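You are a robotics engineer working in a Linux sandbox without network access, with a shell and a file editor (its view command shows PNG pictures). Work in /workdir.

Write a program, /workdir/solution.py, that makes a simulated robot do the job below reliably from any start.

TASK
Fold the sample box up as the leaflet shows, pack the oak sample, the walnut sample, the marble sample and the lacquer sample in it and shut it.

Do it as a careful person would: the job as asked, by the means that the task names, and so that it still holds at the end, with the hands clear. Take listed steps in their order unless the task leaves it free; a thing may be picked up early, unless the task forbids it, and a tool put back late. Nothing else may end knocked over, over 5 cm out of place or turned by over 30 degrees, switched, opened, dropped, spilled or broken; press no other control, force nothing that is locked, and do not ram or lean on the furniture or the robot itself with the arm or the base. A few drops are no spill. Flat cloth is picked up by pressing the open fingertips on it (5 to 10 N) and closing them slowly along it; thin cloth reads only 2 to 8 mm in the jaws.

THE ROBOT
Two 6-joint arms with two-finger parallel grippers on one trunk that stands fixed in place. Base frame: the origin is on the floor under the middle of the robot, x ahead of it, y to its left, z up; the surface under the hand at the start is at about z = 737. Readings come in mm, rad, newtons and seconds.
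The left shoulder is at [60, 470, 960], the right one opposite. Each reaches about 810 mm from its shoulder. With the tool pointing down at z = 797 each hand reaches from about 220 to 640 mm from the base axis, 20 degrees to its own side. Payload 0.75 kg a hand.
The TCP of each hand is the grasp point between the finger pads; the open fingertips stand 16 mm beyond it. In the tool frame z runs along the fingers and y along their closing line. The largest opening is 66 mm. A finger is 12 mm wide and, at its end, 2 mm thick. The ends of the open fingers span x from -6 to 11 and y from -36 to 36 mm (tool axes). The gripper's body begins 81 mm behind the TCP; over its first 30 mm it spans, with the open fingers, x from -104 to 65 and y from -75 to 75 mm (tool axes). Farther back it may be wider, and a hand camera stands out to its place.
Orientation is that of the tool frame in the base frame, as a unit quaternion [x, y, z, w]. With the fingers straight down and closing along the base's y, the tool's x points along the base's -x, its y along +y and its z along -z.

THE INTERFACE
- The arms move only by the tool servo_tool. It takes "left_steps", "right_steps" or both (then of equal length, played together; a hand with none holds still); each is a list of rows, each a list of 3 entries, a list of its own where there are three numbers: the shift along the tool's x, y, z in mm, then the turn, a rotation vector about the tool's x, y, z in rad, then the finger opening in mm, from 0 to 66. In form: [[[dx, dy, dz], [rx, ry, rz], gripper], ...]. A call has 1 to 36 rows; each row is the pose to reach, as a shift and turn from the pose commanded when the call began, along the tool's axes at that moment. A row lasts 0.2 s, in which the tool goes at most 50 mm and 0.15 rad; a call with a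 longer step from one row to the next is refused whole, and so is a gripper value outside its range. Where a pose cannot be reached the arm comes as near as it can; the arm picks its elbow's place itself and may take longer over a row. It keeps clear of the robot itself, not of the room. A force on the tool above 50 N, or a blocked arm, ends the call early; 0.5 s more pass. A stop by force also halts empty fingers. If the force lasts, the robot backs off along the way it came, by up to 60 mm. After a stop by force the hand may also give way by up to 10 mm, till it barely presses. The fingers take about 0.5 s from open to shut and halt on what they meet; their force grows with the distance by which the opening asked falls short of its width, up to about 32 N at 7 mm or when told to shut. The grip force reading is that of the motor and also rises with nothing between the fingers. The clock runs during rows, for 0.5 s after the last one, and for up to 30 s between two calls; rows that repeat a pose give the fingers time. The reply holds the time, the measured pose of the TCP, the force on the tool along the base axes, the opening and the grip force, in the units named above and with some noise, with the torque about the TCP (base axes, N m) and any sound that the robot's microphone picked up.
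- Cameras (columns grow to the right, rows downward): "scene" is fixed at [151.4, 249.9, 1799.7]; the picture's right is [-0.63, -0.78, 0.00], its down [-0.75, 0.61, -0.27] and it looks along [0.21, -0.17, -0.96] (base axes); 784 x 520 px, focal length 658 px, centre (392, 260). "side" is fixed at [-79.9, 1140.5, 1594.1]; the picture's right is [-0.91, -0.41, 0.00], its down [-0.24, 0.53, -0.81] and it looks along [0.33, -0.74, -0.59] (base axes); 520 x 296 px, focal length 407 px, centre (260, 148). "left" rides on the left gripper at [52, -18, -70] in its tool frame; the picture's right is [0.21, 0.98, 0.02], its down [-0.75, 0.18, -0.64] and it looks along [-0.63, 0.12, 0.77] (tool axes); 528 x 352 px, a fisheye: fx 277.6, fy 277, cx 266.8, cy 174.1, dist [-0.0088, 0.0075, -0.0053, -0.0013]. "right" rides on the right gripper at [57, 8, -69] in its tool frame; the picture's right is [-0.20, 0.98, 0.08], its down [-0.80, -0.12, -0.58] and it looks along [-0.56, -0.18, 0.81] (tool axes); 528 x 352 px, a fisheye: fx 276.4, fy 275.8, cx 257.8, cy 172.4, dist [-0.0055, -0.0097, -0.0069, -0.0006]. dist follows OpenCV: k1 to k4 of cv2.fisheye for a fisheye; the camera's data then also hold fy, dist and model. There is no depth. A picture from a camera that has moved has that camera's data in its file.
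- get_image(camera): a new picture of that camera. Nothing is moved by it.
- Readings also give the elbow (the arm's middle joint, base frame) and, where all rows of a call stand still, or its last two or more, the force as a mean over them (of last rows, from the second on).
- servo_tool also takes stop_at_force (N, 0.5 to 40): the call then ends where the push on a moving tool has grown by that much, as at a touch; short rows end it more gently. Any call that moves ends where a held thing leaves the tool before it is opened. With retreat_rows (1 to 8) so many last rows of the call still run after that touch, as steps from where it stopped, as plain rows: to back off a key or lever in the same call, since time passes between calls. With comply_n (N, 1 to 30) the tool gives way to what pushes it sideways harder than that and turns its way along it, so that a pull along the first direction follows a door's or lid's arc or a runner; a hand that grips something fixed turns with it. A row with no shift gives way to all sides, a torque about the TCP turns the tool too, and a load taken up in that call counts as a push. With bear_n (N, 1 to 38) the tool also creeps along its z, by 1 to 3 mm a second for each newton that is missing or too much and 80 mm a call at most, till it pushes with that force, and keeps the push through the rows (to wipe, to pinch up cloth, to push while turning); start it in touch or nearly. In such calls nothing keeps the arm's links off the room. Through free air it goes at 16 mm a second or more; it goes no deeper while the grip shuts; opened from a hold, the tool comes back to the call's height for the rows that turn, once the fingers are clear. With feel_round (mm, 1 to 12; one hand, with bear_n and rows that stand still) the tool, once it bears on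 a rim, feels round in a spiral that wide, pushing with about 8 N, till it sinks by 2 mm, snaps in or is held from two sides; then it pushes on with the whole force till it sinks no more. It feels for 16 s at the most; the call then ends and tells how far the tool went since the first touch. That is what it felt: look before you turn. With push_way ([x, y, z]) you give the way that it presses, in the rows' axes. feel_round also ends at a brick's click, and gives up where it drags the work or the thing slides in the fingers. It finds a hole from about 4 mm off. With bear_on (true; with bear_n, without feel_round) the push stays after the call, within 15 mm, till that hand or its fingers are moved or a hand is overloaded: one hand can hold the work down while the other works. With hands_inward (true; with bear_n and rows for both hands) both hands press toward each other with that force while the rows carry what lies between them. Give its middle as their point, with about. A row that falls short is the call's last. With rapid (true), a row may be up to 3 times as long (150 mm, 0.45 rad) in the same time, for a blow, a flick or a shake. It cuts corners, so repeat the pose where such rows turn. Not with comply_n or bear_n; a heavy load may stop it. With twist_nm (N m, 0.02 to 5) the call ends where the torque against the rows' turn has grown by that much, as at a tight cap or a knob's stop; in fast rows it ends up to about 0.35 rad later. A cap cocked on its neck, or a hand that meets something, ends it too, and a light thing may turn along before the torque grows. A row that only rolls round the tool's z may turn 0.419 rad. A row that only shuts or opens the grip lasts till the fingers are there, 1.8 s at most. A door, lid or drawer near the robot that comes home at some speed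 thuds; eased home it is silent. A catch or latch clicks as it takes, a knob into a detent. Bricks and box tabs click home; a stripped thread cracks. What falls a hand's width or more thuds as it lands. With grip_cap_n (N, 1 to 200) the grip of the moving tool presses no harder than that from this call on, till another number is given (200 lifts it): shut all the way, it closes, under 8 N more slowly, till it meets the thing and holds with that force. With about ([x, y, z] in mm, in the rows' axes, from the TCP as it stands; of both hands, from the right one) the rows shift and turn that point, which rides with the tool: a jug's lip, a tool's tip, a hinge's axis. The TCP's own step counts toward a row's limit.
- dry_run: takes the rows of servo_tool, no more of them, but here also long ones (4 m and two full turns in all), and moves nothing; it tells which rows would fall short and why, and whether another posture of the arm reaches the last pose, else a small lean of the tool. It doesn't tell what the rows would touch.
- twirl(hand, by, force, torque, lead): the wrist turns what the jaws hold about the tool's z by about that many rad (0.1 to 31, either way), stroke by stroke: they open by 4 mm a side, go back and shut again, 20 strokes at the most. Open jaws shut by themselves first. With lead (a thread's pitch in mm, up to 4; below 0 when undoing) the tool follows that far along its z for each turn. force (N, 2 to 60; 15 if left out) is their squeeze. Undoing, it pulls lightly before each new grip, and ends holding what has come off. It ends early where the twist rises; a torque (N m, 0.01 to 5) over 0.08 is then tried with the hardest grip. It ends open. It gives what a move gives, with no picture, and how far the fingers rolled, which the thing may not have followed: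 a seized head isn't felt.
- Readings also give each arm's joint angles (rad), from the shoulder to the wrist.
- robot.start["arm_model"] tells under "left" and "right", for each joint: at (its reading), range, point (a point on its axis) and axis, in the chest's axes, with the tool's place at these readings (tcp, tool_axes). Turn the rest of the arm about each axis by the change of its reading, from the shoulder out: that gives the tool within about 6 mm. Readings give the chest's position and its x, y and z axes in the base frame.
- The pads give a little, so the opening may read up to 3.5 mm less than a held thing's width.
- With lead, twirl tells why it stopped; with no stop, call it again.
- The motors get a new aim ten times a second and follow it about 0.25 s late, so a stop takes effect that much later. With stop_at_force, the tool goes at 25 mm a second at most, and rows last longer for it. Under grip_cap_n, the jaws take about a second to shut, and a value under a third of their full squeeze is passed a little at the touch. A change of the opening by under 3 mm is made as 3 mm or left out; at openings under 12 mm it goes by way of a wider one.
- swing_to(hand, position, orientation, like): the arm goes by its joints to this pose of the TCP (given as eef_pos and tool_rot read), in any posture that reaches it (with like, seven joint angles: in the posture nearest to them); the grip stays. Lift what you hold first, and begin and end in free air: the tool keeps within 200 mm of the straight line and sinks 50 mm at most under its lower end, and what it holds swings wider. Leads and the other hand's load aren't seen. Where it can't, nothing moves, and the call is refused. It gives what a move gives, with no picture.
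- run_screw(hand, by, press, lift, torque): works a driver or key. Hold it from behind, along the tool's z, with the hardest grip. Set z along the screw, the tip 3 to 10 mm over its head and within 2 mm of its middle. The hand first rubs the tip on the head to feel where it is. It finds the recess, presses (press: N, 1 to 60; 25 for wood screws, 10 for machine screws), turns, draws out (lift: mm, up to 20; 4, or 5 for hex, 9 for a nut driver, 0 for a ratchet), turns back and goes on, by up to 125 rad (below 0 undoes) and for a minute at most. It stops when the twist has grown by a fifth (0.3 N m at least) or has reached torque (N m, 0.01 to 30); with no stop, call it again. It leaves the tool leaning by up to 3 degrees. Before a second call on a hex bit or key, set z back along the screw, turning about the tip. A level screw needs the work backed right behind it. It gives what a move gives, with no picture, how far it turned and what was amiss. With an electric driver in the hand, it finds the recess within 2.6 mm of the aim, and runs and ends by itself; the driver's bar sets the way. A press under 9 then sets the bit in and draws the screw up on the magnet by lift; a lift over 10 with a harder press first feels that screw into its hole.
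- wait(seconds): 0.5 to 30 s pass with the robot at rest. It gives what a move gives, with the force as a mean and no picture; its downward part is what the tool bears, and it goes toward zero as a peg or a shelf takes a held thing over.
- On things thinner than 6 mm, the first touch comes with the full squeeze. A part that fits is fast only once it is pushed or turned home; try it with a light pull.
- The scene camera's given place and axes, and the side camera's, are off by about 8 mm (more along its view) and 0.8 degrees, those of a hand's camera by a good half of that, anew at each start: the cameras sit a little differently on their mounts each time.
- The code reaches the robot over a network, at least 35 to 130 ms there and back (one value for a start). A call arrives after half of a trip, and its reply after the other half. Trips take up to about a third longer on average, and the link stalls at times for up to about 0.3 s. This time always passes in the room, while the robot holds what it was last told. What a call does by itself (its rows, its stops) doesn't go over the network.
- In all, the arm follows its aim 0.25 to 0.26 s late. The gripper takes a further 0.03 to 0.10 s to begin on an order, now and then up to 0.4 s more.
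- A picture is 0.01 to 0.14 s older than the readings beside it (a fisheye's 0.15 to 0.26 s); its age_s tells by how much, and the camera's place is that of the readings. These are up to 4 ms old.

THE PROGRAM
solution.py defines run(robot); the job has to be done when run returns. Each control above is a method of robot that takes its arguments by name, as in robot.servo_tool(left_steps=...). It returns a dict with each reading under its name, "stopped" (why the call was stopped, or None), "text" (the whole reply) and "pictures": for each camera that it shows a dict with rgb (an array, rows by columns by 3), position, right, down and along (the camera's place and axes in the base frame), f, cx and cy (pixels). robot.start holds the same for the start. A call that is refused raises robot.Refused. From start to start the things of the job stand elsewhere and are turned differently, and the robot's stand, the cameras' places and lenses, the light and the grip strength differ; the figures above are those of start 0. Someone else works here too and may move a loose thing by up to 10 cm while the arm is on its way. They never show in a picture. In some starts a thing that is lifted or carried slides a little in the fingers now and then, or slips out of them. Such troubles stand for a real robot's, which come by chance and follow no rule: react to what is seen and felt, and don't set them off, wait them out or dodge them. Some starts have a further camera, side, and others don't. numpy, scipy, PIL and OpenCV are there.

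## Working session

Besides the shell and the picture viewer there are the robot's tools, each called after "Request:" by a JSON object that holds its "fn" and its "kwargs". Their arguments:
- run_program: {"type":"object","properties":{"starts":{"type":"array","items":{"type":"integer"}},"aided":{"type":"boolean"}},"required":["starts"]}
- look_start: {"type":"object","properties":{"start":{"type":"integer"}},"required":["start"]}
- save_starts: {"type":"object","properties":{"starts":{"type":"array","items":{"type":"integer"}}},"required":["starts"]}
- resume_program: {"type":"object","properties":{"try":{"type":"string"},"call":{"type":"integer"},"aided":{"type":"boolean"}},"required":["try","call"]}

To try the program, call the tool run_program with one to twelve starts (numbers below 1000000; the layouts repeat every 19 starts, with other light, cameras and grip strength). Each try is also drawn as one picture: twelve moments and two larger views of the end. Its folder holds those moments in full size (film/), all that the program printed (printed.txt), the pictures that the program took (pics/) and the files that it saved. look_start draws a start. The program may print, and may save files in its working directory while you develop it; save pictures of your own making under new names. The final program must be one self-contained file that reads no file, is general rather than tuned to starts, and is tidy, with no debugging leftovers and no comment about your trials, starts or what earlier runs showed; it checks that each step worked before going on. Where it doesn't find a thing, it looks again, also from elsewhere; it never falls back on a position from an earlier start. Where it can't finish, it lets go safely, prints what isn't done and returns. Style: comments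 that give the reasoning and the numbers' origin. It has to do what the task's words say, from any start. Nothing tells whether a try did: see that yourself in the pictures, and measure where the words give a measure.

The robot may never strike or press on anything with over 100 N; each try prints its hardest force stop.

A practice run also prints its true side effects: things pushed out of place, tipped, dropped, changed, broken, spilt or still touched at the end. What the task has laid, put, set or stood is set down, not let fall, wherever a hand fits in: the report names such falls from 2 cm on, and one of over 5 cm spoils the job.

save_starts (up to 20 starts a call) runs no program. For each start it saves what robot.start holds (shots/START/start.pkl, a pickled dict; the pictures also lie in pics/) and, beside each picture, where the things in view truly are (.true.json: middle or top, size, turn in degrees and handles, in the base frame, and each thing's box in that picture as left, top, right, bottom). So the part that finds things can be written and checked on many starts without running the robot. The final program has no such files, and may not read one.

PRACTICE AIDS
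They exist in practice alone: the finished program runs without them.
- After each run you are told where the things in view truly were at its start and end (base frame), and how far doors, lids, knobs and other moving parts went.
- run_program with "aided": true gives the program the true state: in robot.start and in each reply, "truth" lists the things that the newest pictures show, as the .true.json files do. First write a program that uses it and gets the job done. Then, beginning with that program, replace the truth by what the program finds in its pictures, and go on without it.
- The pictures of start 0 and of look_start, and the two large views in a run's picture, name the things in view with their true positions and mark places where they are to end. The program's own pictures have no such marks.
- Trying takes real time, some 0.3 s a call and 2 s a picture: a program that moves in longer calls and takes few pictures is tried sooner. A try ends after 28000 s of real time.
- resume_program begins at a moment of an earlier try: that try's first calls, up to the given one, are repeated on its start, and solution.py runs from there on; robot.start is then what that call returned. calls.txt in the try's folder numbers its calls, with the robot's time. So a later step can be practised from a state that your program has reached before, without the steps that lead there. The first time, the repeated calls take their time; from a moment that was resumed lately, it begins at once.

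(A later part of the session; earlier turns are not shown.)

Request:
{"fn": "run_program", "kwargs": {"starts": [77,79,80,81,82,85,86,88,89,92], "aided": true}}

```text
start 77: the program ran to its end; ended at 1813 s after 774 calls; force stops 0; side effects: none; picture: runs/128_start77/film.png
truly, at the start (base frame, mm): sample box middle [373.0, 128.0, 738.0], turned -12.0 degrees; oak sample middle [449.0, -283.0, 745.0], turned 145.0 degrees; sample box inside top [373.0, 130.0, 740.0], turned -12.0 degrees; walnut sample middle [561.0, -149.0, 745.0], turned -105.0 degrees; marble sample middle [254.0, -151.0, 745.0], turned -112.0 degrees; lacquer sample middle [224.0, -258.0, 745.0], turned 69.0 degrees; sample box right side middle [486.0, 105.0, 738.0], turned to 0.0 degrees (shut 90.0, open 0.0); sample box back wall middle [395.0, 237.0, 738.0], turned to -0.0 degrees (shut 90.0, open 0.0); sample box front wall middle [350.0, 20.0, 738.0], turned to -0.0 degrees (shut 90.0, open 0.0); sample box right back ear middle [508.0, 213.0, 738.0], turned to 0.0 degrees (shut 90.0, open 0.0); sample box wall top middle [345.0, -7.0, 738.0], turned to -0.0 degrees (shut 90.0, open 0.0); sample box right front ear middle [463.0, -5.0, 738.0], turned to -0.0 degrees (shut 90.0, open 0.0); sample box left side middle [260.0, 152.0, 738.0], turned to 0.0 degrees (shut 90.0, open 0.0); sample box inner wall middle [339.0, -33.0, 738.0], turned to 0.0 degrees (shut 90.0, open 0.0); sample box left back ear middle [282.0, 260.0, 738.0], turned to 0.0 degrees (shut 90.0, open 0.0); sample box left front ear middle [237.0, 42.0, 738.0], turned to -0.0 degrees (shut 90.0, open 0.0)
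truly, at the end (base frame, mm): sample box middle [400.0, -42.0, 738.0], turned 0.0 degrees; oak sample middle [435.0, -2.0, 748.0], turned -179.0 degrees; sample box inside top [400.0, -41.0, 740.0], turned 0.0 degrees; walnut sample middle [368.0, -2.0, 748.0], turned 0.0 degrees; marble sample middle [365.0, -75.0, 748.0], turned 0.0 degrees; lacquer sample middle [433.0, -75.0, 748.0], turned -1.0 degrees; sample box left front ear middle [337.0, -126.0, 762.0], turned to 89.6 degrees (shut 90.0, open 0.0); sample box wall top middle [400.0, -126.0, 786.0], turned to 89.9 degrees (shut 90.0, open 0.0); sample box front wall middle [400.0, -129.0, 762.0], turned to 89.4 degrees (shut 90.0, open 0.0); sample box inner wall middle [400.0, -122.0, 763.0], turned to 89.2 degrees (shut 90.0, open 0.0); sample box lid flap middle [400.0, -118.0, 767.0], turned to 87.2 degrees (shut 90.0, open 0.0); sample box left side middle [308.0, -42.0, 762.0], turned to 89.6 degrees (shut 90.0, open 0.0); sample box left lid wing middle [314.0, -38.0, 768.0], turned to 92.4 degrees (shut 90.0, open 0.0); sample box left back ear middle [335.0, 41.0, 762.0], turned to 89.4 degrees (shut 90.0, open 0.0); sample box lid middle [400.0, -35.0, 787.0], turned to 92.4 degrees (shut 90.0, open 0.0); sample box back wall middle [400.0, 45.0, 762.0], turned to 87.3 degrees (shut 90.0, open 0.0)
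truly, parts that move: sample box right side turns from 90 (shut) to 0 (open) degrees: 0 at the start, 0 to 136.1 on the way, 89.6 at the end; sample box back wall turns from 90 (shut) to 0 (open) degrees: -0 at the start, -0.6 to 90.6 on the way, 87.3 at the end; sample box front wall turns from 90 (shut) to 0 (open) degrees: -0 at the start, -0.1 to 93.2 on the way, 89.4 at the end; sample box right back ear turns from 90 (shut) to 0 (open) degrees: 0 at the start, -3.4 to 156.3 on the way, 89.4 at the end; sample box wall top turns from 90 (shut) to 0 (open) degrees: -0 at the start, -0 to 93.8 on the way, 89.9 at the end; sample box right front ear turns from 90 (shut) to 0 (open) degrees: -0 at the start, -3.4 to 144.5 on the way, 89.6 at the end; sample box left side turns from 90 (shut) to 0 (open) degrees: 0 at the start, 0 to 136.6 on the way, 89.6 at the end; sample box inner wall turns from 90 (shut) to 0 (open) degrees: 0 at the start, -0.3 to 123 on the way, 89.2 at the end

start 79: the program ran to its end; ended at 1941 s after 843 calls; force stops 0; side effects: none; picture: runs/128_start79/film.png
truly, at the start (base frame, mm): sample box middle [424.0, 181.0, 735.0], turned 3.0 degrees; oak sample middle [276.0, -15.0, 743.0], turned 98.0 degrees; sample box inside top [424.0, 183.0, 736.0], turned 3.0 degrees; walnut sample middle [410.0, -159.0, 743.0], turned -80.0 degrees; marble sample middle [541.0, -130.0, 743.0], turned 77.0 degrees; lacquer sample middle [433.0, -62.0, 743.0], turned 95.0 degrees; sample box left side middle [309.0, 174.0, 735.0], turned to 0.0 degrees (shut 90.0, open 0.0); sample box left front ear middle [315.0, 62.0, 735.0], turned to -0.0 degrees (shut 90.0, open 0.0); sample box inner wall middle [433.0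, 16.0, 735.0], turned to 0.0 degrees (shut 90.0, open 0.0); sample box front wall middle [430.0, 70.0, 735.0], turned to -0.0 degrees (shut 90.0, open 0.0); sample box wall top middle [432.0, 43.0, 735.0], turned to -0.0 degrees (shut 90.0, open 0.0); sample box left back ear middle [303.0, 284.0, 735.0], turned to 0.0 degrees (shut 90.0, open 0.0); sample box back wall middle [418.0, 291.0, 735.0], turned to -0.0 degrees (shut 90.0, open 0.0); sample box right side middle [540.0, 187.0, 735.0], turned to 0.0 degrees (shut 90.0, open 0.0); sample box right front ear middle [546.0, 75.0, 735.0], turned to -0.0 degrees (shut 90.0, open 0.0); sample box right back ear middle [533.0, 297.0, 735.0], turned to 0.0 degrees (shut 90.0, open 0.0)
truly, at the end (base frame, mm): sample box middle [401.0, -27.0, 735.0], turned -4.0 degrees; oak sample middle [437.0, 9.0, 746.0], turned -3.0 degrees; sample box inside top [401.0, -26.0, 736.0], turned -4.0 degrees; walnut sample middle [373.0, 10.0, 746.0], turned -4.0 degrees; marble sample middle [369.0, -57.0, 746.0], turned 178.0 degrees; lacquer sample middle [433.0, -63.0, 746.0], turned -4.0 degrees; sample box wall top middle [396.0, -111.0, 783.0], turned to 88.4 degrees (shut 90.0, open 0.0); sample box left front ear middle [334.0, -107.0, 759.0], turned to 89.6 degrees (shut 90.0, open 0.0); sample box front wall middle [396.0, -114.0, 759.0], turned to 89.4 degrees (shut 90.0, open 0.0); sample box inner wall middle [396.0, -107.0, 759.0], turned to 90.7 degrees (shut 90.0, open 0.0); sample box lid flap middle [396.0, -102.0, 763.0], turned to 86.9 degrees (shut 90.0, open 0.0); sample box right front ear middle [458.0, -114.0, 759.0], turned to 89.6 degrees (shut 90.0, open 0.0); sample box left back ear middle [342.0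, 60.0, 759.0], turned to 89.4 degrees (shut 90.0, open 0.0); sample box back wall middle [407.0, 60.0, 759.0], turned to 87.4 degrees (shut 90.0, open 0.0); sample box left side middle [310.0, -21.0, 759.0], turned to 89.6 degrees (shut 90.0, open 0.0); sample box left lid wing middle [315.0, -18.0, 764.0], turned to 92.9 degrees (shut 90.0, open 0.0)
truly, parts that move: sample box left side turns from 90 (shut) to 0 (open) degrees: 0 at the start, 0 to 136.5 on the way, 89.6 at the end; sample box left front ear turns from 90 (shut) to 0 (open) degrees: -0 at the start, -4.1 to 145.3 on the way, 89.6 at the end; sample box inner wall turns from 90 (shut) to 0 (open) degrees: 0 at the start, -0.2 to 124.1 on the way, 90.7 at the end; sample box front wall turns from 90 (shut) to 0 (open) degrees: -0 at the start, -0.1 to 90.9 on the way, 89.4 at the end; sample box wall top turns from 90 (shut) to 0 (open) degrees: -0 at the start, -0 to 93.9 on the way, 88.4 at the end; sample box left back ear turns from 90 (shut) to 0 (open) degrees: 0 at the start, -4.1 to 152.8 on the way, 89.4 at the end; sample box back wall turns from 90 (shut) to 0 (open) degrees: -0 at the start, -2 to 90.6 on the way, 87.4 at the end; sample box right side turns from 90 (shut) to 0 (open) degrees: 0 at the start, 0 to 132.6 on the way, 89.6 at the end

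start 80: the program ran to its end; ended at 1785 s after 727 calls; force stops 0; side effects: none; picture: runs/128_start80/film.png
truly, at the start (base frame, mm): sample box middle [411.0, 119.0, 733.0], turned 6.0 degrees; oak sample middle [558.0, -128.0, 740.0], turned 19.0 degrees; sample box inside top [411.0, 120.0, 734.0], turned 6.0 degrees; walnut sample middle [422.0, -217.0, 740.0], turned -43.0 degrees; marble sample middle [517.0, -280.0, 740.0], turned -156.0 degrees; lacquer sample middle [331.0, -157.0, 740.0], turned 121.0 degrees; sample box left side middle [296.0, 105.0, 733.0], turned to 0.0 degrees (shut 90.0, open 0.0); sample box left front ear middle [309.0, -6.0, 733.0], turned to -0.0 degrees (shut 90.0, open 0.0); sample box left back ear middle [284.0, 215.0, 733.0], turned to 0.0 degrees (shut 90.0, open 0.0); sample box front wall middle [424.0, 8.0, 733.0], turned to -0.0 degrees (shut 90.0, open 0.0); sample box wall top middle [427.0, -19.0, 733.0], turned to -0.0 degrees (shut 90.0, open 0.0); sample box back wall middle [399.0, 229.0, 733.0], turned to -0.0 degrees (shut 90.0, open 0.0); sample box inner wall middle [430.0, -45.0, 733.0], turned to 0.0 degrees (shut 90.0, open 0.0); sample box left lid wing middle [281.0, 325.0, 733.0], turned to 0.0 degrees (shut 90.0, open 0.0); sample box right side middle [526.0, 132.0, 733.0], turned to 0.0 degrees (shut 90.0, open 0.0); sample box lid middle [387.0, 333.0, 733.0], turned to 0.0 degrees (shut 90.0, open 0.0)
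truly, at the end (base frame, mm): sample box middle [400.0, -31.0, 733.0], turned 1.0 degrees; oak sample middle [432.0, 9.0, 743.0], turned 3.0 degrees; sample box inside top [400.0, -30.0, 734.0], turned 1.0 degrees; walnut sample middle [368.0, 6.0, 743.0], turned 1.0 degrees; marble sample middle [366.0, -63.0, 743.0], turned -179.0 degrees; lacquer sample middle [435.0, -61.0, 743.0], turned -179.0 degrees; sample box left front ear middle [339.0, -116.0, 757.0], turned to 89.6 degrees (shut 90.0, open 0.0); sample box wall top middle [401.0, -115.0, 781.0], turned to 90.0 degrees (shut 90.0, open 0.0); sample box front wall middle [401.0, -118.0, 757.0], turned to 89.4 degrees (shut 90.0, open 0.0); sample box inner wall middle [401.0, -111.0, 757.0], turned to 89.2 degrees (shut 90.0, open 0.0); sample box lid flap middle [401.0, -107.0, 761.0], turned to 86.9 degrees (shut 90.0, open 0.0); sample box right front ear middle [464.0, -114.0, 757.0], turned to 89.6 degrees (shut 90.0, open 0.0); sample box left back ear middle [334.0, 51.0, 757.0], turned to 89.4 degrees (shut 90.0, open 0.0); sample box back wall middle [398.0, 56.0, 757.0], turned to 87.4 degrees (shut 90.0, open 0.0); sample box left side middle [308.0, -33.0, 757.0], turned to 89.6 degrees (shut 90.0, open 0.0); sample box left lid wing middle [313.0, -29.0, 762.0], turned to 92.6 degrees (shut 90.0, open 0.0)
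truly, parts that move: sample box left side turns from 90 (shut) to 0 (open) degrees: 0 at the start, 0 to 136.2 on the way, 89.6 at the end; sample box left front ear turns from 90 (shut) to 0 (open) degrees: -0 at the start, -3.5 to 143.9 on the way, 89.6 at the end; sample box left back ear turns from 90 (shut) to 0 (open) degrees: 0 at the start, -3.5 to 153.9 on the way, 89.4 at the end; sample box front wall turns from 90 (shut) to 0 (open) degrees: -0 at the start, -0.1 to 93.8 on the way, 89.4 at the end; sample box wall top turns from 90 (shut) to 0 (open) degrees: -0 at the start, -0 to 93.9 on the way, 90 at the end; sample box back wall turns from 90 (shut) to 0 (open) degrees: -0 at the start, -0.7 to 90.6 on the way, 87.4 at the end; sample box inner wall turns from 90 (shut) to 0 (open) degrees: 0 at the start, -0.3 to 122.7 on the way, 89.2 at the end; sample box left lid wing turns from 90 (shut) to 0 (open) degrees: 0 at the start, 0 to 156.6 on the way, 92.6 at the end

start 81: the program ran to its end; ended at 1620 s after 701 calls; force stops 0; side effects: none; picture: runs/128_start81/film.png
truly, at the start (base frame, mm): sample box middle [304.0, 249.0, 746.0], turned 48.0 degrees; oak sample middle [579.0, 3.0, 753.0], turned 156.0 degrees; sample box inside top [303.0, 250.0, 748.0], turned 48.0 degrees; walnut sample middle [547.0, -100.0, 753.0], turned -81.0 degrees; marble sample middle [604.0, 117.0, 753.0], turned -145.0 degrees; lacquer sample middle [442.0, -24.0, 753.0], turned 88.0 degrees; sample box left front ear middle [311.0, 88.0, 746.0], turned to -0.0 degrees (shut 90.0, open 0.0); sample box front wall middle [387.0, 176.0, 746.0], turned to -0.0 degrees (shut 90.0, open 0.0); sample box wall top middle [407.0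, 157.0, 746.0], turned to -0.0 degrees (shut 90.0, open 0.0); sample box inner wall middle [427.0, 140.0, 746.0], turned to 0.0 degrees (shut 90.0, open 0.0); sample box right front ear middle [465.0, 261.0, 746.0], turned to -0.0 degrees (shut 90.0, open 0.0); sample box right side middle [381.0, 336.0, 746.0], turned to 0.0 degrees (shut 90.0, open 0.0); sample box left side middle [227.0, 163.0, 746.0], turned to 0.0 degrees (shut 90.0, open 0.0); sample box back wall middle [221.0, 323.0, 746.0], turned to -0.0 degrees (shut 90.0, open 0.0); sample box right back ear middle [298.0, 409.0, 746.0], turned to 0.0 degrees (shut 90.0, open 0.0); sample box left back ear middle [145.0, 236.0, 746.0], turned to 0.0 degrees (shut 90.0, open 0.0)
truly, at the end (base frame, mm): sample box middle [440.0, 63.0, 746.0], turned 10.0 degrees; oak sample middle [470.0, -181.0, 753.0], turned 125.0 degrees; sample box inside top [440.0, 65.0, 748.0], turned 10.0 degrees; walnut sample middle [562.0, -231.0, 753.0], turned -65.0 degrees; marble sample middle [600.0, 182.0, 753.0], turned -119.0 degrees; lacquer sample middle [613.0, -149.0, 753.0], turned 120.0 degrees; sample box lid flap middle [387.0, 376.0, 746.0], turned to -0.0 degrees (shut 90.0, open 0.0); sample box left lid wing middle [299.0, 262.0, 746.0], turned to 0.0 degrees (shut 90.0, open 0.0); sample box lid middle [404.0, 276.0, 746.0], turned to 0.0 degrees (shut 90.0, open 0.0); leaflet middle [492.0, 554.0, 877.0], turned -49.0 degrees; sample box left back ear middle [308.0, 152.0, 750.0], turned to 0.0 degrees (shut 90.0, open 0.0); sample box right lid wing middle [507.0, 297.0, 746.0], turned to 0.0 degrees (shut 90.0, open 0.0); sample box back wall middle [422.0, 172.0, 746.0], turned to -0.0 degrees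 (shut 90.0, open 0.0); sample box right back ear middle [535.0, 191.0, 746.0], turned to 0.0 degrees (shut 90.0, open 0.0); sample box left front ear middle [345.0, -67.0, 750.0], turned to 0.0 degrees (shut 90.0, open 0.0); sample box inner wall middle [468.0, -100.0, 746.0], turned to -0.0 degrees (shut 90.0, open 0.0)
truly, parts that move: sample box left front ear turns from 90 (shut) to 0 (open) degrees: -0 at the start, -0 to -0 on the way, 0 at the end; sample box front wall turns from 90 (shut) to 0 (open) degrees: -0 at the start, -0 to 0.1 on the way, 0.1 at the end; sample box wall top turns from 90 (shut) to 0 (open) degrees: -0 at the start, -0 to 0.1 on the way, 0.1 at the end; sample box inner wall turns from 90 (shut) to 0 (open) degrees: 0 at the start, 0 to 0 on the way, -0 at the end; sample box right front ear turns from 90 (shut) to 0 (open) degrees: -0 at the start, -0 to 0.1 on the way, 0 at the end; sample box right side turns from 90 (shut) to 0 (open) degrees: 0 at the start, 0 to 0 on the way, -0 at the end; sample box left side turns from 90 (shut) to 0 (open) degrees: 0 at the start, 0 to 21.3 on the way, 9.4 at the end; sample box back wall turns from 90 (shut) to 0 (open) degrees: -0 at the start, -0 to 0.1 on the way, -0 at the end
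Could not fold the left side: no hand can carry the oak sample.

start 82: the program ran to its end; ended at 1869 s after 837 calls; force stops 0; side effects: none; picture: runs/128_start82/film.png
truly, at the start (base frame, mm): sample box middle [345.0, 307.0, 740.0], turned 17.0 degrees; oak sample middle [500.0, 26.0, 748.0], turned -1.0 degrees; sample box inside top [344.0, 308.0, 742.0], turned 17.0 degrees; walnut sample middle [383.0, -49.0, 748.0], turned -178.0 degrees; marble sample middle [270.0, -27.0, 748.0], turned 157.0 degrees; lacquer sample middle [477.0, -122.0, 748.0], turned 107.0 degrees; sample box front wall middle [377.0, 201.0, 740.0], turned to -0.0 degrees (shut 90.0, open 0.0); sample box wall top middle [385.0, 175.0, 740.0], turned to -0.0 degrees (shut 90.0, open 0.0); sample box inner wall middle [393.0, 149.0, 740.0], turned to 0.0 degrees (shut 90.0, open 0.0); sample box right front ear middle [488.0, 233.0, 740.0], turned to -0.0 degrees (shut 90.0, open 0.0); sample box right side middle [455.0, 341.0, 740.0], turned to 0.0 degrees (shut 90.0, open 0.0); sample box left front ear middle [267.0, 165.0, 740.0], turned to -0.0 degrees (shut 90.0, open 0.0); sample box left side middle [234.0, 273.0, 740.0], turned to 0.0 degrees (shut 90.0, open 0.0); sample box back wall middle [312.0, 413.0, 740.0], turned to -0.0 degrees (shut 90.0, open 0.0); sample box right back ear middle [422.0, 446.0, 740.0], turned to 0.0 degrees (shut 90.0, open 0.0); sample box left back ear middle [202.0, 378.0, 740.0], turned to 0.0 degrees (shut 90.0, open 0.0)
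truly, at the end (base frame, mm): sample box middle [401.0, -24.0, 740.0], turned -1.0 degrees; oak sample middle [435.0, 23.0, 751.0], turned 1.0 degrees; sample box inside top [401.0, -22.0, 742.0], turned -1.0 degrees; walnut sample middle [369.0, 16.0, 751.0], turned 179.0 degrees; marble sample middle [435.0, -53.0, 751.0], turned -179.0 degrees; lacquer sample middle [368.0, -53.0, 751.0], turned 178.0 degrees; sample box left front ear middle [337.0, -107.0, 764.0], turned to 89.6 degrees (shut 90.0, open 0.0); sample box wall top middle [400.0, -108.0, 788.0], turned to 93.9 degrees (shut 90.0, open 0.0); sample box front wall middle [400.0, -111.0, 764.0], turned to 89.4 degrees (shut 90.0, open 0.0); sample box inner wall middle [400.0, -104.0, 764.0], turned to 85.2 degrees (shut 90.0, open 0.0); sample box lid flap middle [400.0, -99.0, 768.0], turned to 86.8 degrees (shut 90.0, open 0.0); sample box right front ear middle [462.0, -108.0, 764.0], turned to 89.6 degrees (shut 90.0, open 0.0); leaflet middle [648.0, 406.0, 871.0], turned -76.0 degrees; sample box left back ear middle [337.0, 60.0, 764.0], turned to 89.4 degrees (shut 90.0, open 0.0); sample box back wall middle [402.0, 64.0, 764.0], turned to 87.4 degrees (shut 90.0, open 0.0); sample box left side middle [309.0, -23.0, 764.0], turned to 89.7 degrees (shut 90.0, open 0.0)
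truly, parts that move: sample box front wall turns from 90 (shut) to 0 (open) degrees: -0 at the start, -0.1 to 93.4 on the way, 89.4 at the end; sample box wall top turns from 90 (shut) to 0 (open) degrees: -0 at the start, -0 to 97.9 on the way, 93.9 at the end; sample box inner wall turns from 90 (shut) to 0 (open) degrees: 0 at the start, -0.3 to 108.1 on the way, 85.2 at the end; sample box right front ear turns from 90 (shut) to 0 (open) degrees: -0 at the start, -1.2 to 147.6 on the way, 89.6 at the end; sample box right side turns from 90 (shut) to 0 (open) degrees: 0 at the start, 0 to 134.8 on the way, 89.7 at the end; sample box left front ear turns from 90 (shut) to 0 (open) degrees: -0 at the start, -0.3 to 141.2 on the way, 89.6 at the end; sample box left side turns from 90 (shut) to 0 (open) degrees: 0 at the start, 0 to 134.3 on the way, 89.7 at the end; sample box back wall turns from 90 (shut) to 0 (open) degrees: -0 at the start, -1.7 to 90.6 on the way, 87.4 at the end

start 85: the program ran to its end; ended at 1624 s after 682 calls; force stops 0; side effects: none; picture: runs/128_start85/film.png
truly, at the start (base frame, mm): sample box middle [412.0, 219.0, 739.0], turned -13.0 degrees; oak sample middle [319.0, -197.0, 746.0], turned 74.0 degrees; sample box inside top [413.0, 221.0, 741.0], turned -13.0 degrees; walnut sample middle [614.0, -166.0, 746.0], turned 9.0 degrees; marble sample middle [310.0, -34.0, 746.0], turned -129.0 degrees; lacquer sample middle [447.0, -78.0, 746.0], turned -33.0 degrees; sample box left side middle [300.0, 245.0, 739.0], turned to 0.0 degrees (shut 90.0, open 0.0); sample box front wall middle [387.0, 111.0, 739.0], turned to -0.0 degrees (shut 90.0, open 0.0); sample box left front ear middle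 [274.0, 136.0, 739.0], turned to -0.0 degrees (shut 90.0, open 0.0); sample box wall top middle [381.0, 84.0, 739.0], turned to -0.0 degrees (shut 90.0, open 0.0); sample box back wall middle [438.0, 327.0, 739.0], turned to -0.0 degrees (shut 90.0, open 0.0); sample box left back ear middle [325.0, 353.0, 739.0], turned to 0.0 degrees (shut 90.0, open 0.0); sample box inner wall middle [375.0, 58.0, 739.0], turned to 0.0 degrees (shut 90.0, open 0.0); sample box right side middle [525.0, 193.0, 739.0], turned to 0.0 degrees (shut 90.0, open 0.0); sample box right front ear middle [499.0, 83.0, 739.0], turned to -0.0 degrees (shut 90.0, open 0.0); sample box right back ear middle [550.0, 300.0, 739.0], turned to 0.0 degrees (shut 90.0, open 0.0)
truly, at the end (base frame, mm): sample box middle [401.0, -31.0, 739.0], turned 1.0 degrees; oak sample middle [435.0, 13.0, 749.0], turned 1.0 degrees; sample box inside top [401.0, -29.0, 741.0], turned 1.0 degrees; walnut sample middle [368.0, 8.0, 749.0], turned 1.0 degrees; marble sample middle [439.0, -55.0, 749.0], turned 2.0 degrees; lacquer sample middle [372.0, -60.0, 749.0], turned 2.0 degrees; sample box left front ear middle [340.0, -116.0, 763.0], turned to 89.6 degrees (shut 90.0, open 0.0); sample box wall top middle [403.0, -114.0, 787.0], turned to 89.3 degrees (shut 90.0, open 0.0); sample box front wall middle [403.0, -118.0, 763.0], turned to 89.4 degrees (shut 90.0, open 0.0); sample box inner wall middle [403.0, -111.0, 764.0], turned to 89.9 degrees (shut 90.0, open 0.0); sample box lid flap middle [402.0, -106.0, 767.0], turned to 86.9 degrees (shut 90.0, open 0.0); sample box right front ear middle [465.0, -113.0, 763.0], turned to 89.6 degrees (shut 90.0, open 0.0); sample box left back ear middle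 [335.0, 51.0, 763.0], turned to 89.4 degrees (shut 90.0, open 0.0); sample box back wall middle [399.0, 57.0, 763.0], turned to 87.4 degrees (shut 90.0, open 0.0); sample box left side middle [309.0, -33.0, 763.0], turned to 89.6 degrees (shut 90.0, open 0.0); sample box left lid wing middle [315.0, -29.0, 768.0], turned to 92.9 degrees (shut 90.0, open 0.0)
truly, parts that move: sample box left side turns from 90 (shut) to 0 (open) degrees: 0 at the start, 0 to 135.5 on the way, 89.6 at the end; sample box front wall turns from 90 (shut) to 0 (open) degrees: -0 at the start, -0.1 to 90.6 on the way, 89.4 at the end; sample box left front ear turns from 90 (shut) to 0 (open) degrees: -0 at the start, -2.3 to 141.1 on the way, 89.6 at the end; sample box wall top turns from 90 (shut) to 0 (open) degrees: -0 at the start, -0.2 to 94 on the way, 89.3 at the end; sample box back wall turns from 90 (shut) to 0 (open) degrees: -0 at the start, -1.4 to 90.6 on the way, 87.4 at the end; sample box left back ear turns from 90 (shut) to 0 (open) degrees: 0 at the start, -2.3 to 153.6 on the way, 89.4 at the end; sample box inner wall turns from 90 (shut) to 0 (open) degrees: 0 at the start, -0.3 to 121.3 on the way, 89.9 at the end; sample box right side turns from 90 (shut) to 0 (open) degrees: 0 at the start, 0 to 130.7 on the way, 89.6 at the end

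start 86: the program ran to its end; ended at 1867 s after 835 calls; force stops 0; side effects: none; picture: runs/128_start86/film.png
truly, at the start (base frame, mm): sample box middle [321.0, 123.0, 738.0], turned 24.0 degrees; oak sample middle [631.0, -154.0, 745.0], turned 67.0 degrees; sample box inside top [321.0, 124.0, 740.0], turned 24.0 degrees; walnut sample middle [515.0, 144.0, 745.0], turned -55.0 degrees; marble sample middle [453.0, -104.0, 745.0], turned -92.0 degrees; lacquer sample middle [536.0, -8.0, 745.0], turned 119.0 degrees; sample box right back ear middle [381.0, 271.0, 738.0], turned to 0.0 degrees (shut 90.0, open 0.0); sample box right side middle [427.0, 170.0, 738.0], turned to 0.0 degrees (shut 90.0, open 0.0); sample box back wall middle [276.0, 224.0, 738.0], turned to -0.0 degrees (shut 90.0, open 0.0); sample box right lid wing middle [327.0, 366.0, 738.0], turned to 0.0 degrees (shut 90.0, open 0.0); sample box right front ear middle [473.0, 68.0, 738.0], turned to -0.0 degrees (shut 90.0, open 0.0); sample box lid middle [232.0, 320.0, 738.0], turned to 0.0 degrees (shut 90.0, open 0.0); sample box front wall middle [367.0, 22.0, 738.0], turned to -0.0 degrees (shut 90.0, open 0.0); sample box left back ear middle [171.0, 176.0, 738.0], turned to 0.0 degrees (shut 90.0, open 0.0); sample box left side middle [216.0, 75.0, 738.0], turned to 0.0 degrees (shut 90.0, open 0.0); sample box wall top middle [378.0, -3.0, 738.0], turned to -0.0 degrees (shut 90.0, open 0.0)
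truly, at the end (base frame, mm): sample box middle [398.0, -31.0, 738.0], turned 0.0 degrees; oak sample middle [430.0, 12.0, 748.0], turned 180.0 degrees; sample box inside top [398.0, -29.0, 740.0], turned 0.0 degrees; walnut sample middle [360.0, 18.0, 748.0], turned 0.0 degrees; marble sample middle [363.0, -55.0, 748.0], turned 3.0 degrees; lacquer sample middle [429.0, -58.0, 748.0], turned -178.0 degrees; leaflet middle [593.0, 409.0, 869.0], turned -51.0 degrees; sample box left front ear middle [336.0, -114.0, 763.0], turned to 89.6 degrees (shut 90.0, open 0.0); sample box wall top middle [399.0, -114.0, 786.0], turned to 88.3 degrees (shut 90.0, open 0.0); sample box front wall middle [399.0, -117.0, 762.0], turned to 89.4 degrees (shut 90.0, open 0.0); sample box inner wall middle [399.0, -110.0, 763.0], turned to 90.8 degrees (shut 90.0, open 0.0); sample box lid flap middle [399.0, -106.0, 767.0], turned to 87.7 degrees (shut 90.0, open 0.0); sample box right front ear middle [462.0, -113.0, 763.0], turned to 89.6 degrees (shut 90.0, open 0.0); sample box left back ear middle [333.0, 53.0, 762.0], turned to 89.4 degrees (shut 90.0, open 0.0); sample box back wall middle [398.0, 57.0, 762.0], turned to 87.9 degrees (shut 90.0, open 0.0); sample box left side middle [306.0, -31.0, 762.0], turned to 89.2 degrees (shut 90.0, open 0.0)
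truly, parts that move: sample box right back ear turns from 90 (shut) to 0 (open) degrees: 0 at the start, -2.5 to 157.5 on the way, 89.4 at the end; sample box right side turns from 90 (shut) to 0 (open) degrees: 0 at the start, 0 to 135.6 on the way, 89.2 at the end; sample box back wall turns from 90 (shut) to 0 (open) degrees: -0 at the start, -1.7 to 90.6 on the way, 87.9 at the end; sample box right lid wing turns from 90 (shut) to 0 (open) degrees: 0 at the start, 0 to 155.1 on the way, 90.7 at the end; sample box right front ear turns from 90 (shut) to 0 (open) degrees: -0 at the start, -2.5 to 145.6 on the way, 89.6 at the end; sample box lid turns from 90 (shut) to 0 (open) degrees: 0 at the start, -3.5 to 92 on the way, 92 at the end; sample box front wall turns from 90 (shut) to 0 (open) degrees: -0 at the start, -0.6 to 90.8 on the way, 89.4 at the end; sample box left back ear turns from 90 (shut) to 0 (open) degrees: 0 at the start, -4.1 to 154.4 on the way, 89.4 at the end

start 88: the program ran to its end; ended at 2022 s after 896 calls; force stops 0; side effects: none; picture: runs/128_start88/film.png
truly, at the start (base frame, mm): sample box middle [275.0, 244.0, 739.0], turned 43.0 degrees; oak sample middle [517.0, 18.0, 746.0], turned -51.0 degrees; sample box inside top [274.0, 245.0, 740.0], turned 43.0 degrees; walnut sample middle [426.0, 23.0, 746.0], turned -90.0 degrees; marble sample middle [566.0, 128.0, 746.0], turned -27.0 degrees; lacquer sample middle [546.0, 226.0, 746.0], turned -101.0 degrees; leaflet middle [486.0, 574.0, 870.0], turned -42.0 degrees; sample box right side middle [360.0, 323.0, 739.0], turned to 0.0 degrees (shut 90.0, open 0.0); sample box right back ear middle [284.0, 403.0, 739.0], turned to 0.0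 degrees (shut 90.0, open 0.0); sample box left front ear middle [268.0, 83.0, 739.0], turned to -0.0 degrees (shut 90.0, open 0.0); sample box inner wall middle [388.0, 123.0, 739.0], turned to 0.0 degrees (shut 90.0, open 0.0); sample box wall top middle [370.0, 143.0, 739.0], turned to -0.0 degrees (shut 90.0, open 0.0); sample box right front ear middle [437.0, 241.0, 739.0], turned to -0.0 degrees (shut 90.0, open 0.0); sample box front wall middle [351.0, 163.0, 739.0], turned to -0.0 degrees (shut 90.0, open 0.0); sample box right lid wing middle [202.0, 476.0, 739.0], turned to 0.0 degrees (shut 90.0, open 0.0); sample box back wall middle [200.0, 324.0, 739.0], turned to -0.0 degrees (shut 90.0, open 0.0)
truly, at the end (base frame, mm): sample box middle [424.0, 16.0, 739.0], turned 20.0 degrees; oak sample middle [443.0, 68.0, 749.0], turned 21.0 degrees; sample box inside top [423.0, 17.0, 740.0], turned 20.0 degrees; walnut sample middle [378.0, 49.0, 749.0], turned 19.0 degrees; marble sample middle [404.0, -13.0, 749.0], turned 22.0 degrees; lacquer sample middle [468.0, -2.0, 749.0], turned -159.0 degrees; leaflet middle [486.0, 574.0, 870.0], turned -42.0 degrees; sample box back wall middle [393.0, 98.0, 763.0], turned to 87.3 degrees (shut 90.0, open 0.0); sample box left front ear middle [394.0, -84.0, 763.0], turned to 89.6 degrees (shut 90.0, open 0.0); sample box left back ear middle [334.0, 72.0, 763.0], turned to 89.4 degrees (shut 90.0, open 0.0); sample box right back ear middle [456.0, 116.0, 763.0], turned to 89.4 degrees (shut 90.0, open 0.0); sample box wall top middle [453.0, -63.0, 787.0], turned to 89.5 degrees (shut 90.0, open 0.0); sample box front wall middle [454.0, -66.0, 763.0], turned to 89.4 degrees (shut 90.0, open 0.0); sample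 box inner wall middle [451.0, -59.0, 763.0], turned to 89.7 degrees (shut 90.0, open 0.0); sample box lid flap middle [450.0, -55.0, 767.0], turned to 86.9 degrees (shut 90.0, open 0.0); sample box left side middle [338.0, -16.0, 763.0], turned to 89.2 degrees (shut 90.0, open 0.0)
truly, parts that move: sample box right side turns from 90 (shut) to 0 (open) degrees: 0 at the start, 0 to 136.2 on the way, 89.6 at the end; sample box right back ear turns from 90 (shut) to 0 (open) degrees: 0 at the start, -3.5 to 157.2 on the way, 89.4 at the end; sample box left front ear turns from 90 (shut) to 0 (open) degrees: -0 at the start, -0.9 to 146.2 on the way, 89.6 at the end; sample box inner wall turns from 90 (shut) to 0 (open) degrees: 0 at the start, -0.5 to 125.7 on the way, 89.7 at the end; sample box wall top turns from 90 (shut) to 0 (open) degrees: -0 at the start, -0.1 to 94.1 on the way, 89.5 at the end; sample box right front ear turns from 90 (shut) to 0 (open) degrees: -0 at the start, -3.5 to 153 on the way, 89.6 at the end; sample box front wall turns from 90 (shut) to 0 (open) degrees: -0 at the start, -0.1 to 93.9 on the way, 89.4 at the end; sample box right lid wing turns from 90 (shut) to 0 (open) degrees: 0 at the start, -0.1 to 141.9 on the way, 87.8 at the end

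start 89: the program ran to its end; ended at 1978 s after 843 calls; force stops 0; side effects: none; picture: runs/128_start89/film.png
truly, at the start (base frame, mm): sample box middle [481.0, 33.0, 735.0], turned 7.0 degrees; oak sample middle [460.0, -227.0, 742.0], turned -83.0 degrees; sample box inside top [480.0, 34.0, 736.0], turned 7.0 degrees; walnut sample middle [374.0, -199.0, 742.0], turned 96.0 degrees; marble sample middle [605.0, -163.0, 742.0], turned -25.0 degrees; lacquer sample middle [304.0, -123.0, 742.0], turned -31.0 degrees; sample box left back ear middle [353.0, 128.0, 735.0], turned to 0.0 degrees (shut 90.0, open 0.0); sample box left side middle [366.0, 19.0, 735.0], turned to -0.0 degrees (shut 90.0, open 0.0); sample box left lid wing middle [350.0, 238.0, 735.0], turned to 0.0 degrees (shut 90.0, open 0.0); sample box back wall middle [467.0, 143.0, 735.0], turned to -0.0 degrees (shut 90.0, open 0.0); sample box left front ear middle [379.0, -93.0, 735.0], turned to -0.0 degrees (shut 90.0, open 0.0); sample box inner wall middle [500.0, -131.0, 735.0], turned to 0.0 degrees (shut 90.0, open 0.0); sample box lid middle [455.0, 247.0, 735.0], turned to 0.0 degrees (shut 90.0, open 0.0); sample box wall top middle [497.0, -105.0, 735.0], turned to 0.0 degrees (shut 90.0, open 0.0); sample box front wall middle [494.0, -77.0, 735.0], turned to -0.0 degrees (shut 90.0, open 0.0); sample box right back ear middle [582.0, 156.0, 735.0], turned to 0.0 degrees (shut 90.0, open 0.0)
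truly, at the end (base frame, mm): sample box middle [397.0, -31.0, 735.0], turned 0.0 degrees; oak sample middle [430.0, 7.0, 745.0], turned 2.0 degrees; sample box inside top [397.0, -29.0, 736.0], turned 0.0 degrees; walnut sample middle [365.0, 9.0, 745.0], turned -179.0 degrees; marble sample middle [366.0, -59.0, 745.0], turned -1.0 degrees; lacquer sample middle [433.0, -63.0, 745.0], turned 0.0 degrees; sample box left front ear middle [335.0, -115.0, 759.0], turned to 89.6 degrees (shut 90.0, open 0.0); sample box wall top middle [398.0, -115.0, 782.0], turned to 93.9 degrees (shut 90.0, open 0.0); sample box front wall middle [398.0, -118.0, 759.0], turned to 89.4 degrees (shut 90.0, open 0.0); sample box inner wall middle [398.0, -111.0, 759.0], turned to 85.3 degrees (shut 90.0, open 0.0); sample box lid flap middle [398.0, -106.0, 762.0], turned to 86.8 degrees (shut 90.0, open 0.0); sample box right front ear middle [460.0, -114.0, 759.0], turned to 89.6 degrees (shut 90.0, open 0.0); sample box left back ear middle [332.0, 52.0, 759.0], turned to 89.4 degrees (shut 90.0, open 0.0); sample box back wall middle [397.0, 57.0, 759.0], turned to 87.4 degrees (shut 90.0, open 0.0); sample box left side middle [306.0, -32.0, 759.0], turned to 89.7 degrees (shut 90.0, open 0.0); sample box left lid wing middle [311.0, -28.0, 764.0], turned to 92.9 degrees (shut 90.0, open 0.0)
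truly, parts that move: sample box left back ear turns from 90 (shut) to 0 (open) degrees: 0 at the start, -3.2 to 153.3 on the way, 89.4 at the end; sample box left side turns from 90 (shut) to 0 (open) degrees: -0 at the start, -0 to 136 on the way, 89.7 at the end; sample box left lid wing turns from 90 (shut) to 0 (open) degrees: 0 at the start, 0 to 156.3 on the way, 92.9 at the end; sample box back wall turns from 90 (shut) to 0 (open) degrees: -0 at the start, -2.3 to 90.6 on the way, 87.4 at the end; sample box left front ear turns from 90 (shut) to 0 (open) degrees: -0 at the start, -3.2 to 144.5 on the way, 89.6 at the end; sample box inner wall turns from 90 (shut) to 0 (open) degrees: 0 at the start, -0.3 to 106.8 on the way, 85.3 at the end; sample box lid turns from 90 (shut) to 0 (open) degrees: 0 at the start, -4.1 to 92.8 on the way, 92.8 at the end; sample box wall top turns from 90 (shut) to 0 (open) degrees: 0 at the start, -0.1 to 97.8 on the way, 93.9 at the end

start 92: the program ran to its end; ended at 1842 s after 774 calls; force stops 0; side effects: none; picture: runs/128_start92/film.png
truly, at the start (base frame, mm): sample box middle [477.0, 244.0, 733.0], turned -3.0 degrees; oak sample middle [411.0, -27.0, 740.0], turned -142.0 degrees; sample box inside top [477.0, 245.0, 734.0], turned -3.0 degrees; walnut sample middle [282.0, -92.0, 740.0], turned 72.0 degrees; marble sample middle [298.0, 6.0, 740.0], turned -16.0 degrees; lacquer sample middle [535.0, -5.0, 740.0], turned 61.0 degrees; sample box left side middle [361.0, 249.0, 733.0], turned to 0.0 degrees (shut 90.0, open 0.0); sample box front wall middle [472.0, 133.0, 733.0], turned to -0.0 degrees (shut 90.0, open 0.0); sample box left front ear middle [356.0, 137.0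, 733.0], turned to -0.0 degrees (shut 90.0, open 0.0); sample box wall top middle [471.0, 106.0, 733.0], turned to -0.0 degrees (shut 90.0, open 0.0); sample box back wall middle [482.0, 354.0, 733.0], turned to -0.0 degrees (shut 90.0, open 0.0); sample box inner wall middle [469.0, 79.0, 733.0], turned to 0.0 degrees (shut 90.0, open 0.0); sample box left back ear middle [367.0, 359.0, 733.0], turned to 0.0 degrees (shut 90.0, open 0.0); sample box right side middle [592.0, 239.0, 733.0], turned to 0.0 degrees (shut 90.0, open 0.0); sample box right front ear middle [587.0, 126.0, 733.0], turned to -0.0 degrees (shut 90.0, open 0.0); sample box right back ear middle [597.0, 349.0, 733.0], turned to 0.0 degrees (shut 90.0, open 0.0)
truly, at the end (base frame, mm): sample box middle [391.0, -19.0, 733.0], turned -2.0 degrees; oak sample middle [426.0, 28.0, 743.0], turned 178.0 degrees; sample box inside top [391.0, -18.0, 734.0], turned -2.0 degrees; walnut sample middle [359.0, 31.0, 743.0], turned 178.0 degrees; marble sample middle [360.0, -40.0, 743.0], turned 177.0 degrees; lacquer sample middle [424.0, -40.0, 743.0], turned -1.0 degrees; sample box wall top middle [388.0, -103.0, 781.0], turned to 88.9 degrees (shut 90.0, open 0.0); sample box left front ear middle [326.0, -101.0, 757.0], turned to 89.6 degrees (shut 90.0, open 0.0); sample box front wall middle [388.0, -106.0, 757.0], turned to 89.4 degrees (shut 90.0, open 0.0); sample box inner wall middle [389.0, -99.0, 757.0], turned to 90.2 degrees (shut 90.0, open 0.0); sample box lid flap middle [389.0, -94.0, 761.0], turned to 87.0 degrees (shut 90.0, open 0.0); sample box right front ear middle [451.0, -104.0, 757.0], turned to 89.6 degrees (shut 90.0, open 0.0); sample box left back ear middle [328.0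, 66.0, 757.0], turned to 89.4 degrees (shut 90.0, open 0.0); sample box back wall middle [393.0, 68.0, 757.0], turned to 87.3 degrees (shut 90.0, open 0.0); sample box left side middle [299.0, -17.0, 757.0], turned to 89.6 degrees (shut 90.0, open 0.0); sample box left lid wing middle [305.0, -13.0, 762.0], turned to 93.1 degrees (shut 90.0, open 0.0)
truly, parts that move: sample box left side turns from 90 (shut) to 0 (open) degrees: 0 at the start, 0 to 133.4 on the way, 89.6 at the end; sample box front wall turns from 90 (shut) to 0 (open) degrees: -0 at the start, -0.1 to 90.6 on the way, 89.4 at the end; sample box left front ear turns from 90 (shut) to 0 (open) degrees: -0 at the start, -0.1 to 143.3 on the way, 89.6 at the end; sample box wall top turns from 90 (shut) to 0 (open) degrees: -0 at the start, -0 to 94.4 on the way, 88.9 at the end; sample box back wall turns from 90 (shut) to 0 (open) degrees: -0 at the start, -0.4 to 90.6 on the way, 87.3 at the end; sample box inner wall turns from 90 (shut) to 0 (open) degrees: 0 at the start, -1 to 121.8 on the way, 90.2 at the end; sample box left back ear turns from 90 (shut) to 0 (open) degrees: 0 at the start, 0 to 153.3 on the way, 89.4 at the end; sample box right side turns from 90 (shut) to 0 (open) degrees: 0 at the start, 0 to 128.1 on the way, 89.6 at the end
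```

```bash
cd /workdir && grep -E "=====|SETBACK|goal|plan (carry|push|lift|draw)|pushed|  look|JAM" runs/128_start81/log.txt | cut -c1-125 | head -72; python3 dev/sum.py 128 | cut -c1-260
```

```text
#0 ===== 0 find the blank and the samples t=0
#44 ===== 1 calibrate the hands t=96
#44 goal [404.   68.  743.8] 4
#46 plan carry the walnut sample right (24, 0, 1, 0) 40 40
#66 plan carry the lacquer sample right (24, 0, 1, 0) 36 36
#82 plan carry the oak sample right (36, -10, 1, 0) 4 4
#100 plan carry the marble sample left (24, 0, 1, 0) 20 20
#120 plan push the blank left (0, 1) 32 32
#141   pushed True [133. 127.] to [385. 127.] 48 lag -1,-1,0 push 0,0,-8 w22.2 F14 err 42,146,-1,1 
#146   look 0.98 [378. 123.] 47 err -2,3,-1,0 
#146 goal [404.   68.  743.8] 4
#146 plan push the blank left (-30, 1) 43 43
#158   pushed True [114. 280.] to [428.  90.] 47 lag -1,1,0 push 0,0,-8 w21.5 F18 err 0,62,-1,1 
#163   look 0.94 [420.  82.] 45 err -2,4,-1,-1 
#163 goal [404.   68.  743.8] 4
#163 plan push the blank left (15, -1) 27 27
#172   pushed False [-138.  106.] to [430.  92.] 44 lag -1,0,0 push 0,0,0 w65.5 F13 err -11,7,-1,2 
#177   look 0.90 [431.  86.] 43 err -2,3,-1,0 
#177 goal [404.   68.  743.8] 4
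#177 plan push the blank left (15, -1) 33 33
#185   pushed False [-138.  106.] to [435.  94.] 41 lag -1,-1,0 push 0,0,0 w65.5 F14 err -9,4,-1,2 
#190   look 0.91 [438.  92.] 41 err 0,4,-1,0 
#190 goal [404.   68.  743.8] 4
#190 plan push the blank left (15, 1) 27 27
#205   pushed False [-122.  174.] to [431. 122.] 26 lag 0,0,1 push 0,0,0 w65.5 F10 err -16,-15,-1,15 
#210   look 0.93 [436. 114.] 25 err -2,2,-1,0 
#210 goal [404.   68.  743.8] 4
#210 plan push the blank left (42, 1) 7 7
#225   pushed False [  88. -155.] to [410. 100.] 15 lag 2,1,2 push 0,0,0 w65.5 F11 err 29,-2,-1,8 
#230   look 0.95 [405. 104.] 17 err -3,3,-1,0 
#230 goal [404.   68.  743.8] 4
#230 plan push the blank left (0, 1) 35 35
#242   pushed False [ 56. 336.] to [409.  68.] 7 lag 0,-2,2 push 0,0,0 w65.5 F9 err 5,42,-1,8 
#247   look 0.98 [409.  64.] 9 err -3,2,-1,0 
#278 ===== 2 fold the left side t=490
#278 plan lift the left side left (-30, 0, -1) 28 28
#308   look 0.97 [440.  65.] 10 err -2,2,0,0 
#308 SETBACK the left side did not come up
#317   look 0.93 [439.  65.] 10 err -3,3,0,0 
#317 goal [404.   68.  744.8] 4
#320 plan carry the oak sample right (36, -10, 1, 0) 7 7
#347 SETBACK no hand can carry the oak sample
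#356   look 0.99 [437.  65.] 10 err -2,2,0,0 
#356 goal [404.   68.  744.7] 4
#359 plan carry the oak sample right (0, 0, 1, 0) 33 33
#382 SETBACK no hand can carry the oak sample
#391   look 0.99 [438.  65.] 10 err -2,2,0,0 
#391 goal [404.   68.  744.8] 4
#394 plan carry the oak sample right (0, 0, 1, 0) 30 30
#416 SETBACK no hand can carry the oak sample
#425   look 0.99 [438.  65.] 10 err -2,2,0,0 
#425 goal [404.   68.  744.8] 4
#428 plan carry the oak sample right (0, 0, 1, 0) 34 34
#451 SETBACK no hand can carry the oak sample
#460   look 0.99 [437.  65.] 10 err -2,3,0,0 
#460 goal [404.   68.  744.8] 4
#463 plan carry the oak sample right (0, 0, 1, 0) 33 33
#488 SETBACK no hand can carry the oak sample
#497   look 0.99 [437.  65.] 10 err -2,2,0,0 
#497 goal [404.   68.  744.8] 4
#500 plan carry the oak sample right (0, 0, 1, 0) 32 32
#523 SETBACK no hand can carry the oak sample
#532   look 0.99 [437.  65.] 10 err -2,2,0,0 
#532 goal [404.   68.  744.8] 4
#535 plan carry the oak sample right (0, 0, 1, 0) 32 32
#561 SETBACK no hand can carry the oak sample
#570   look 0.99 [438.  65.] 10 err -2,2,0,0 
#570 goal [404.   68.  744.9] 4
#573 plan carry the oak sample right (0, 0, 1, 0) 32 32
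#599 SETBACK no hand can carry the oak sample
#608   look 0.99 [438.  65.] 10 err -2,2,0,0 
#608 goal [404.   68.  744.8] 4
## 128_start77 last step 18 pushes 4 maxerr 4 
  [2]#208 the left side did not come up LS136 RS135 RBE156 LBE154 RFE144 LFE142 pWT58 rWT80 rWT93 RW154 LW156 FL111 fL92
## 128_start79 last step 18 pushes 7 maxerr 4 
  [1]#72 the marble sample has moved 
  [2]#277 the left side did not come up LS136 RS131 RBE158 LBE153 RFE145 LFE145 pWT57 rWT82 rWT94 RW152 LW156 FL112 bFL102 fL93
## 128_start80 last step 18 pushes 3 maxerr 3 
  [2]#180 the left side did not come up LS136 RS136 RBE156 LBE154 RFE144 LFE144 pWT58 rWT75 rWT90 rWT94 RW153 LW157 FL112 
  [14]#590 a finger came down on the oak sample bFL108 fL93
## 128_start81 last step 2 pushes 7 maxerr 3 
  [2]#308 the left side did not come up 
  [2]#347 no hand can carry the oak sample 
  [2]#382 no hand can carry the oak sample 
  [2]#416 no hand can carry the oak sample 
  [2]#451 no hand can carry the oak sample 
  [2]#488 no hand can carry the oak sample 
  [2]#523 no hand can carry the oak sample 
  [2]#561 no hand can carry the oak sample 
  [2]#599 no hand can carry the oak sample 
  [2]#635 no hand can carry the oak sample 
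  [2]#660 the oak sample slipped out of the fingers 
  [2]#700 no hand can carry the oak sample
## 128_start82 last step 18 pushes 5 maxerr 5 
  [2]#254 the left side did not come up LS134 
  [3]#360 the right side did not come up RS134 RBE157 LBE154 RFE147 LFE140 pWT95 rWT93 RW153 LW156 FL111 bFL103 fL93
## 128_start85 last step 18 pushes 3 maxerr 3 LS135 RS130 RBE156 LBE153 RFE143 LFE141 rWT84 rWT94 RW152 LW156 FL111 bFL104 fL93
## 128_start86 last step 18 pushes 7 maxerr 3 LS135 RS135 RBE157 LBE154 RFE146 LFE145 pWT55 rWT79 rWT94 RW154 LW156 FL111 
  [14]#689 the oak sample was not gripped fL92
## 128_start88 last step 18 pushes 6 maxerr 5 
  [1]#72 the walnut sample has moved LS134 
  [3]#402 the right side did not come up RS135 RBE157 LBE155 RFE153 LFE146 pWT36 rWT76 rWT92 rWT94 RW141 LW155 FL113 bFL109 fL93
## 128_start89 last step 18 pushes 7 maxerr 5 
  [2]#225 the left side did not come up LS135 
  [3]#346 the right side did not come up RS135 RBE159 LBE153 RFE145 LFE144 rWT94 RW152 LW156 FL112 
  [14]#703 the oak sample has moved bFL105 fL93
## 128_start92 last step 18 pushes 5 maxerr 4 LS133 RS127 RBE159 LBE153 RFE146 LFE143 rWT91 rWT94 RW151 LW156 FL112 bFL104 fL92
```

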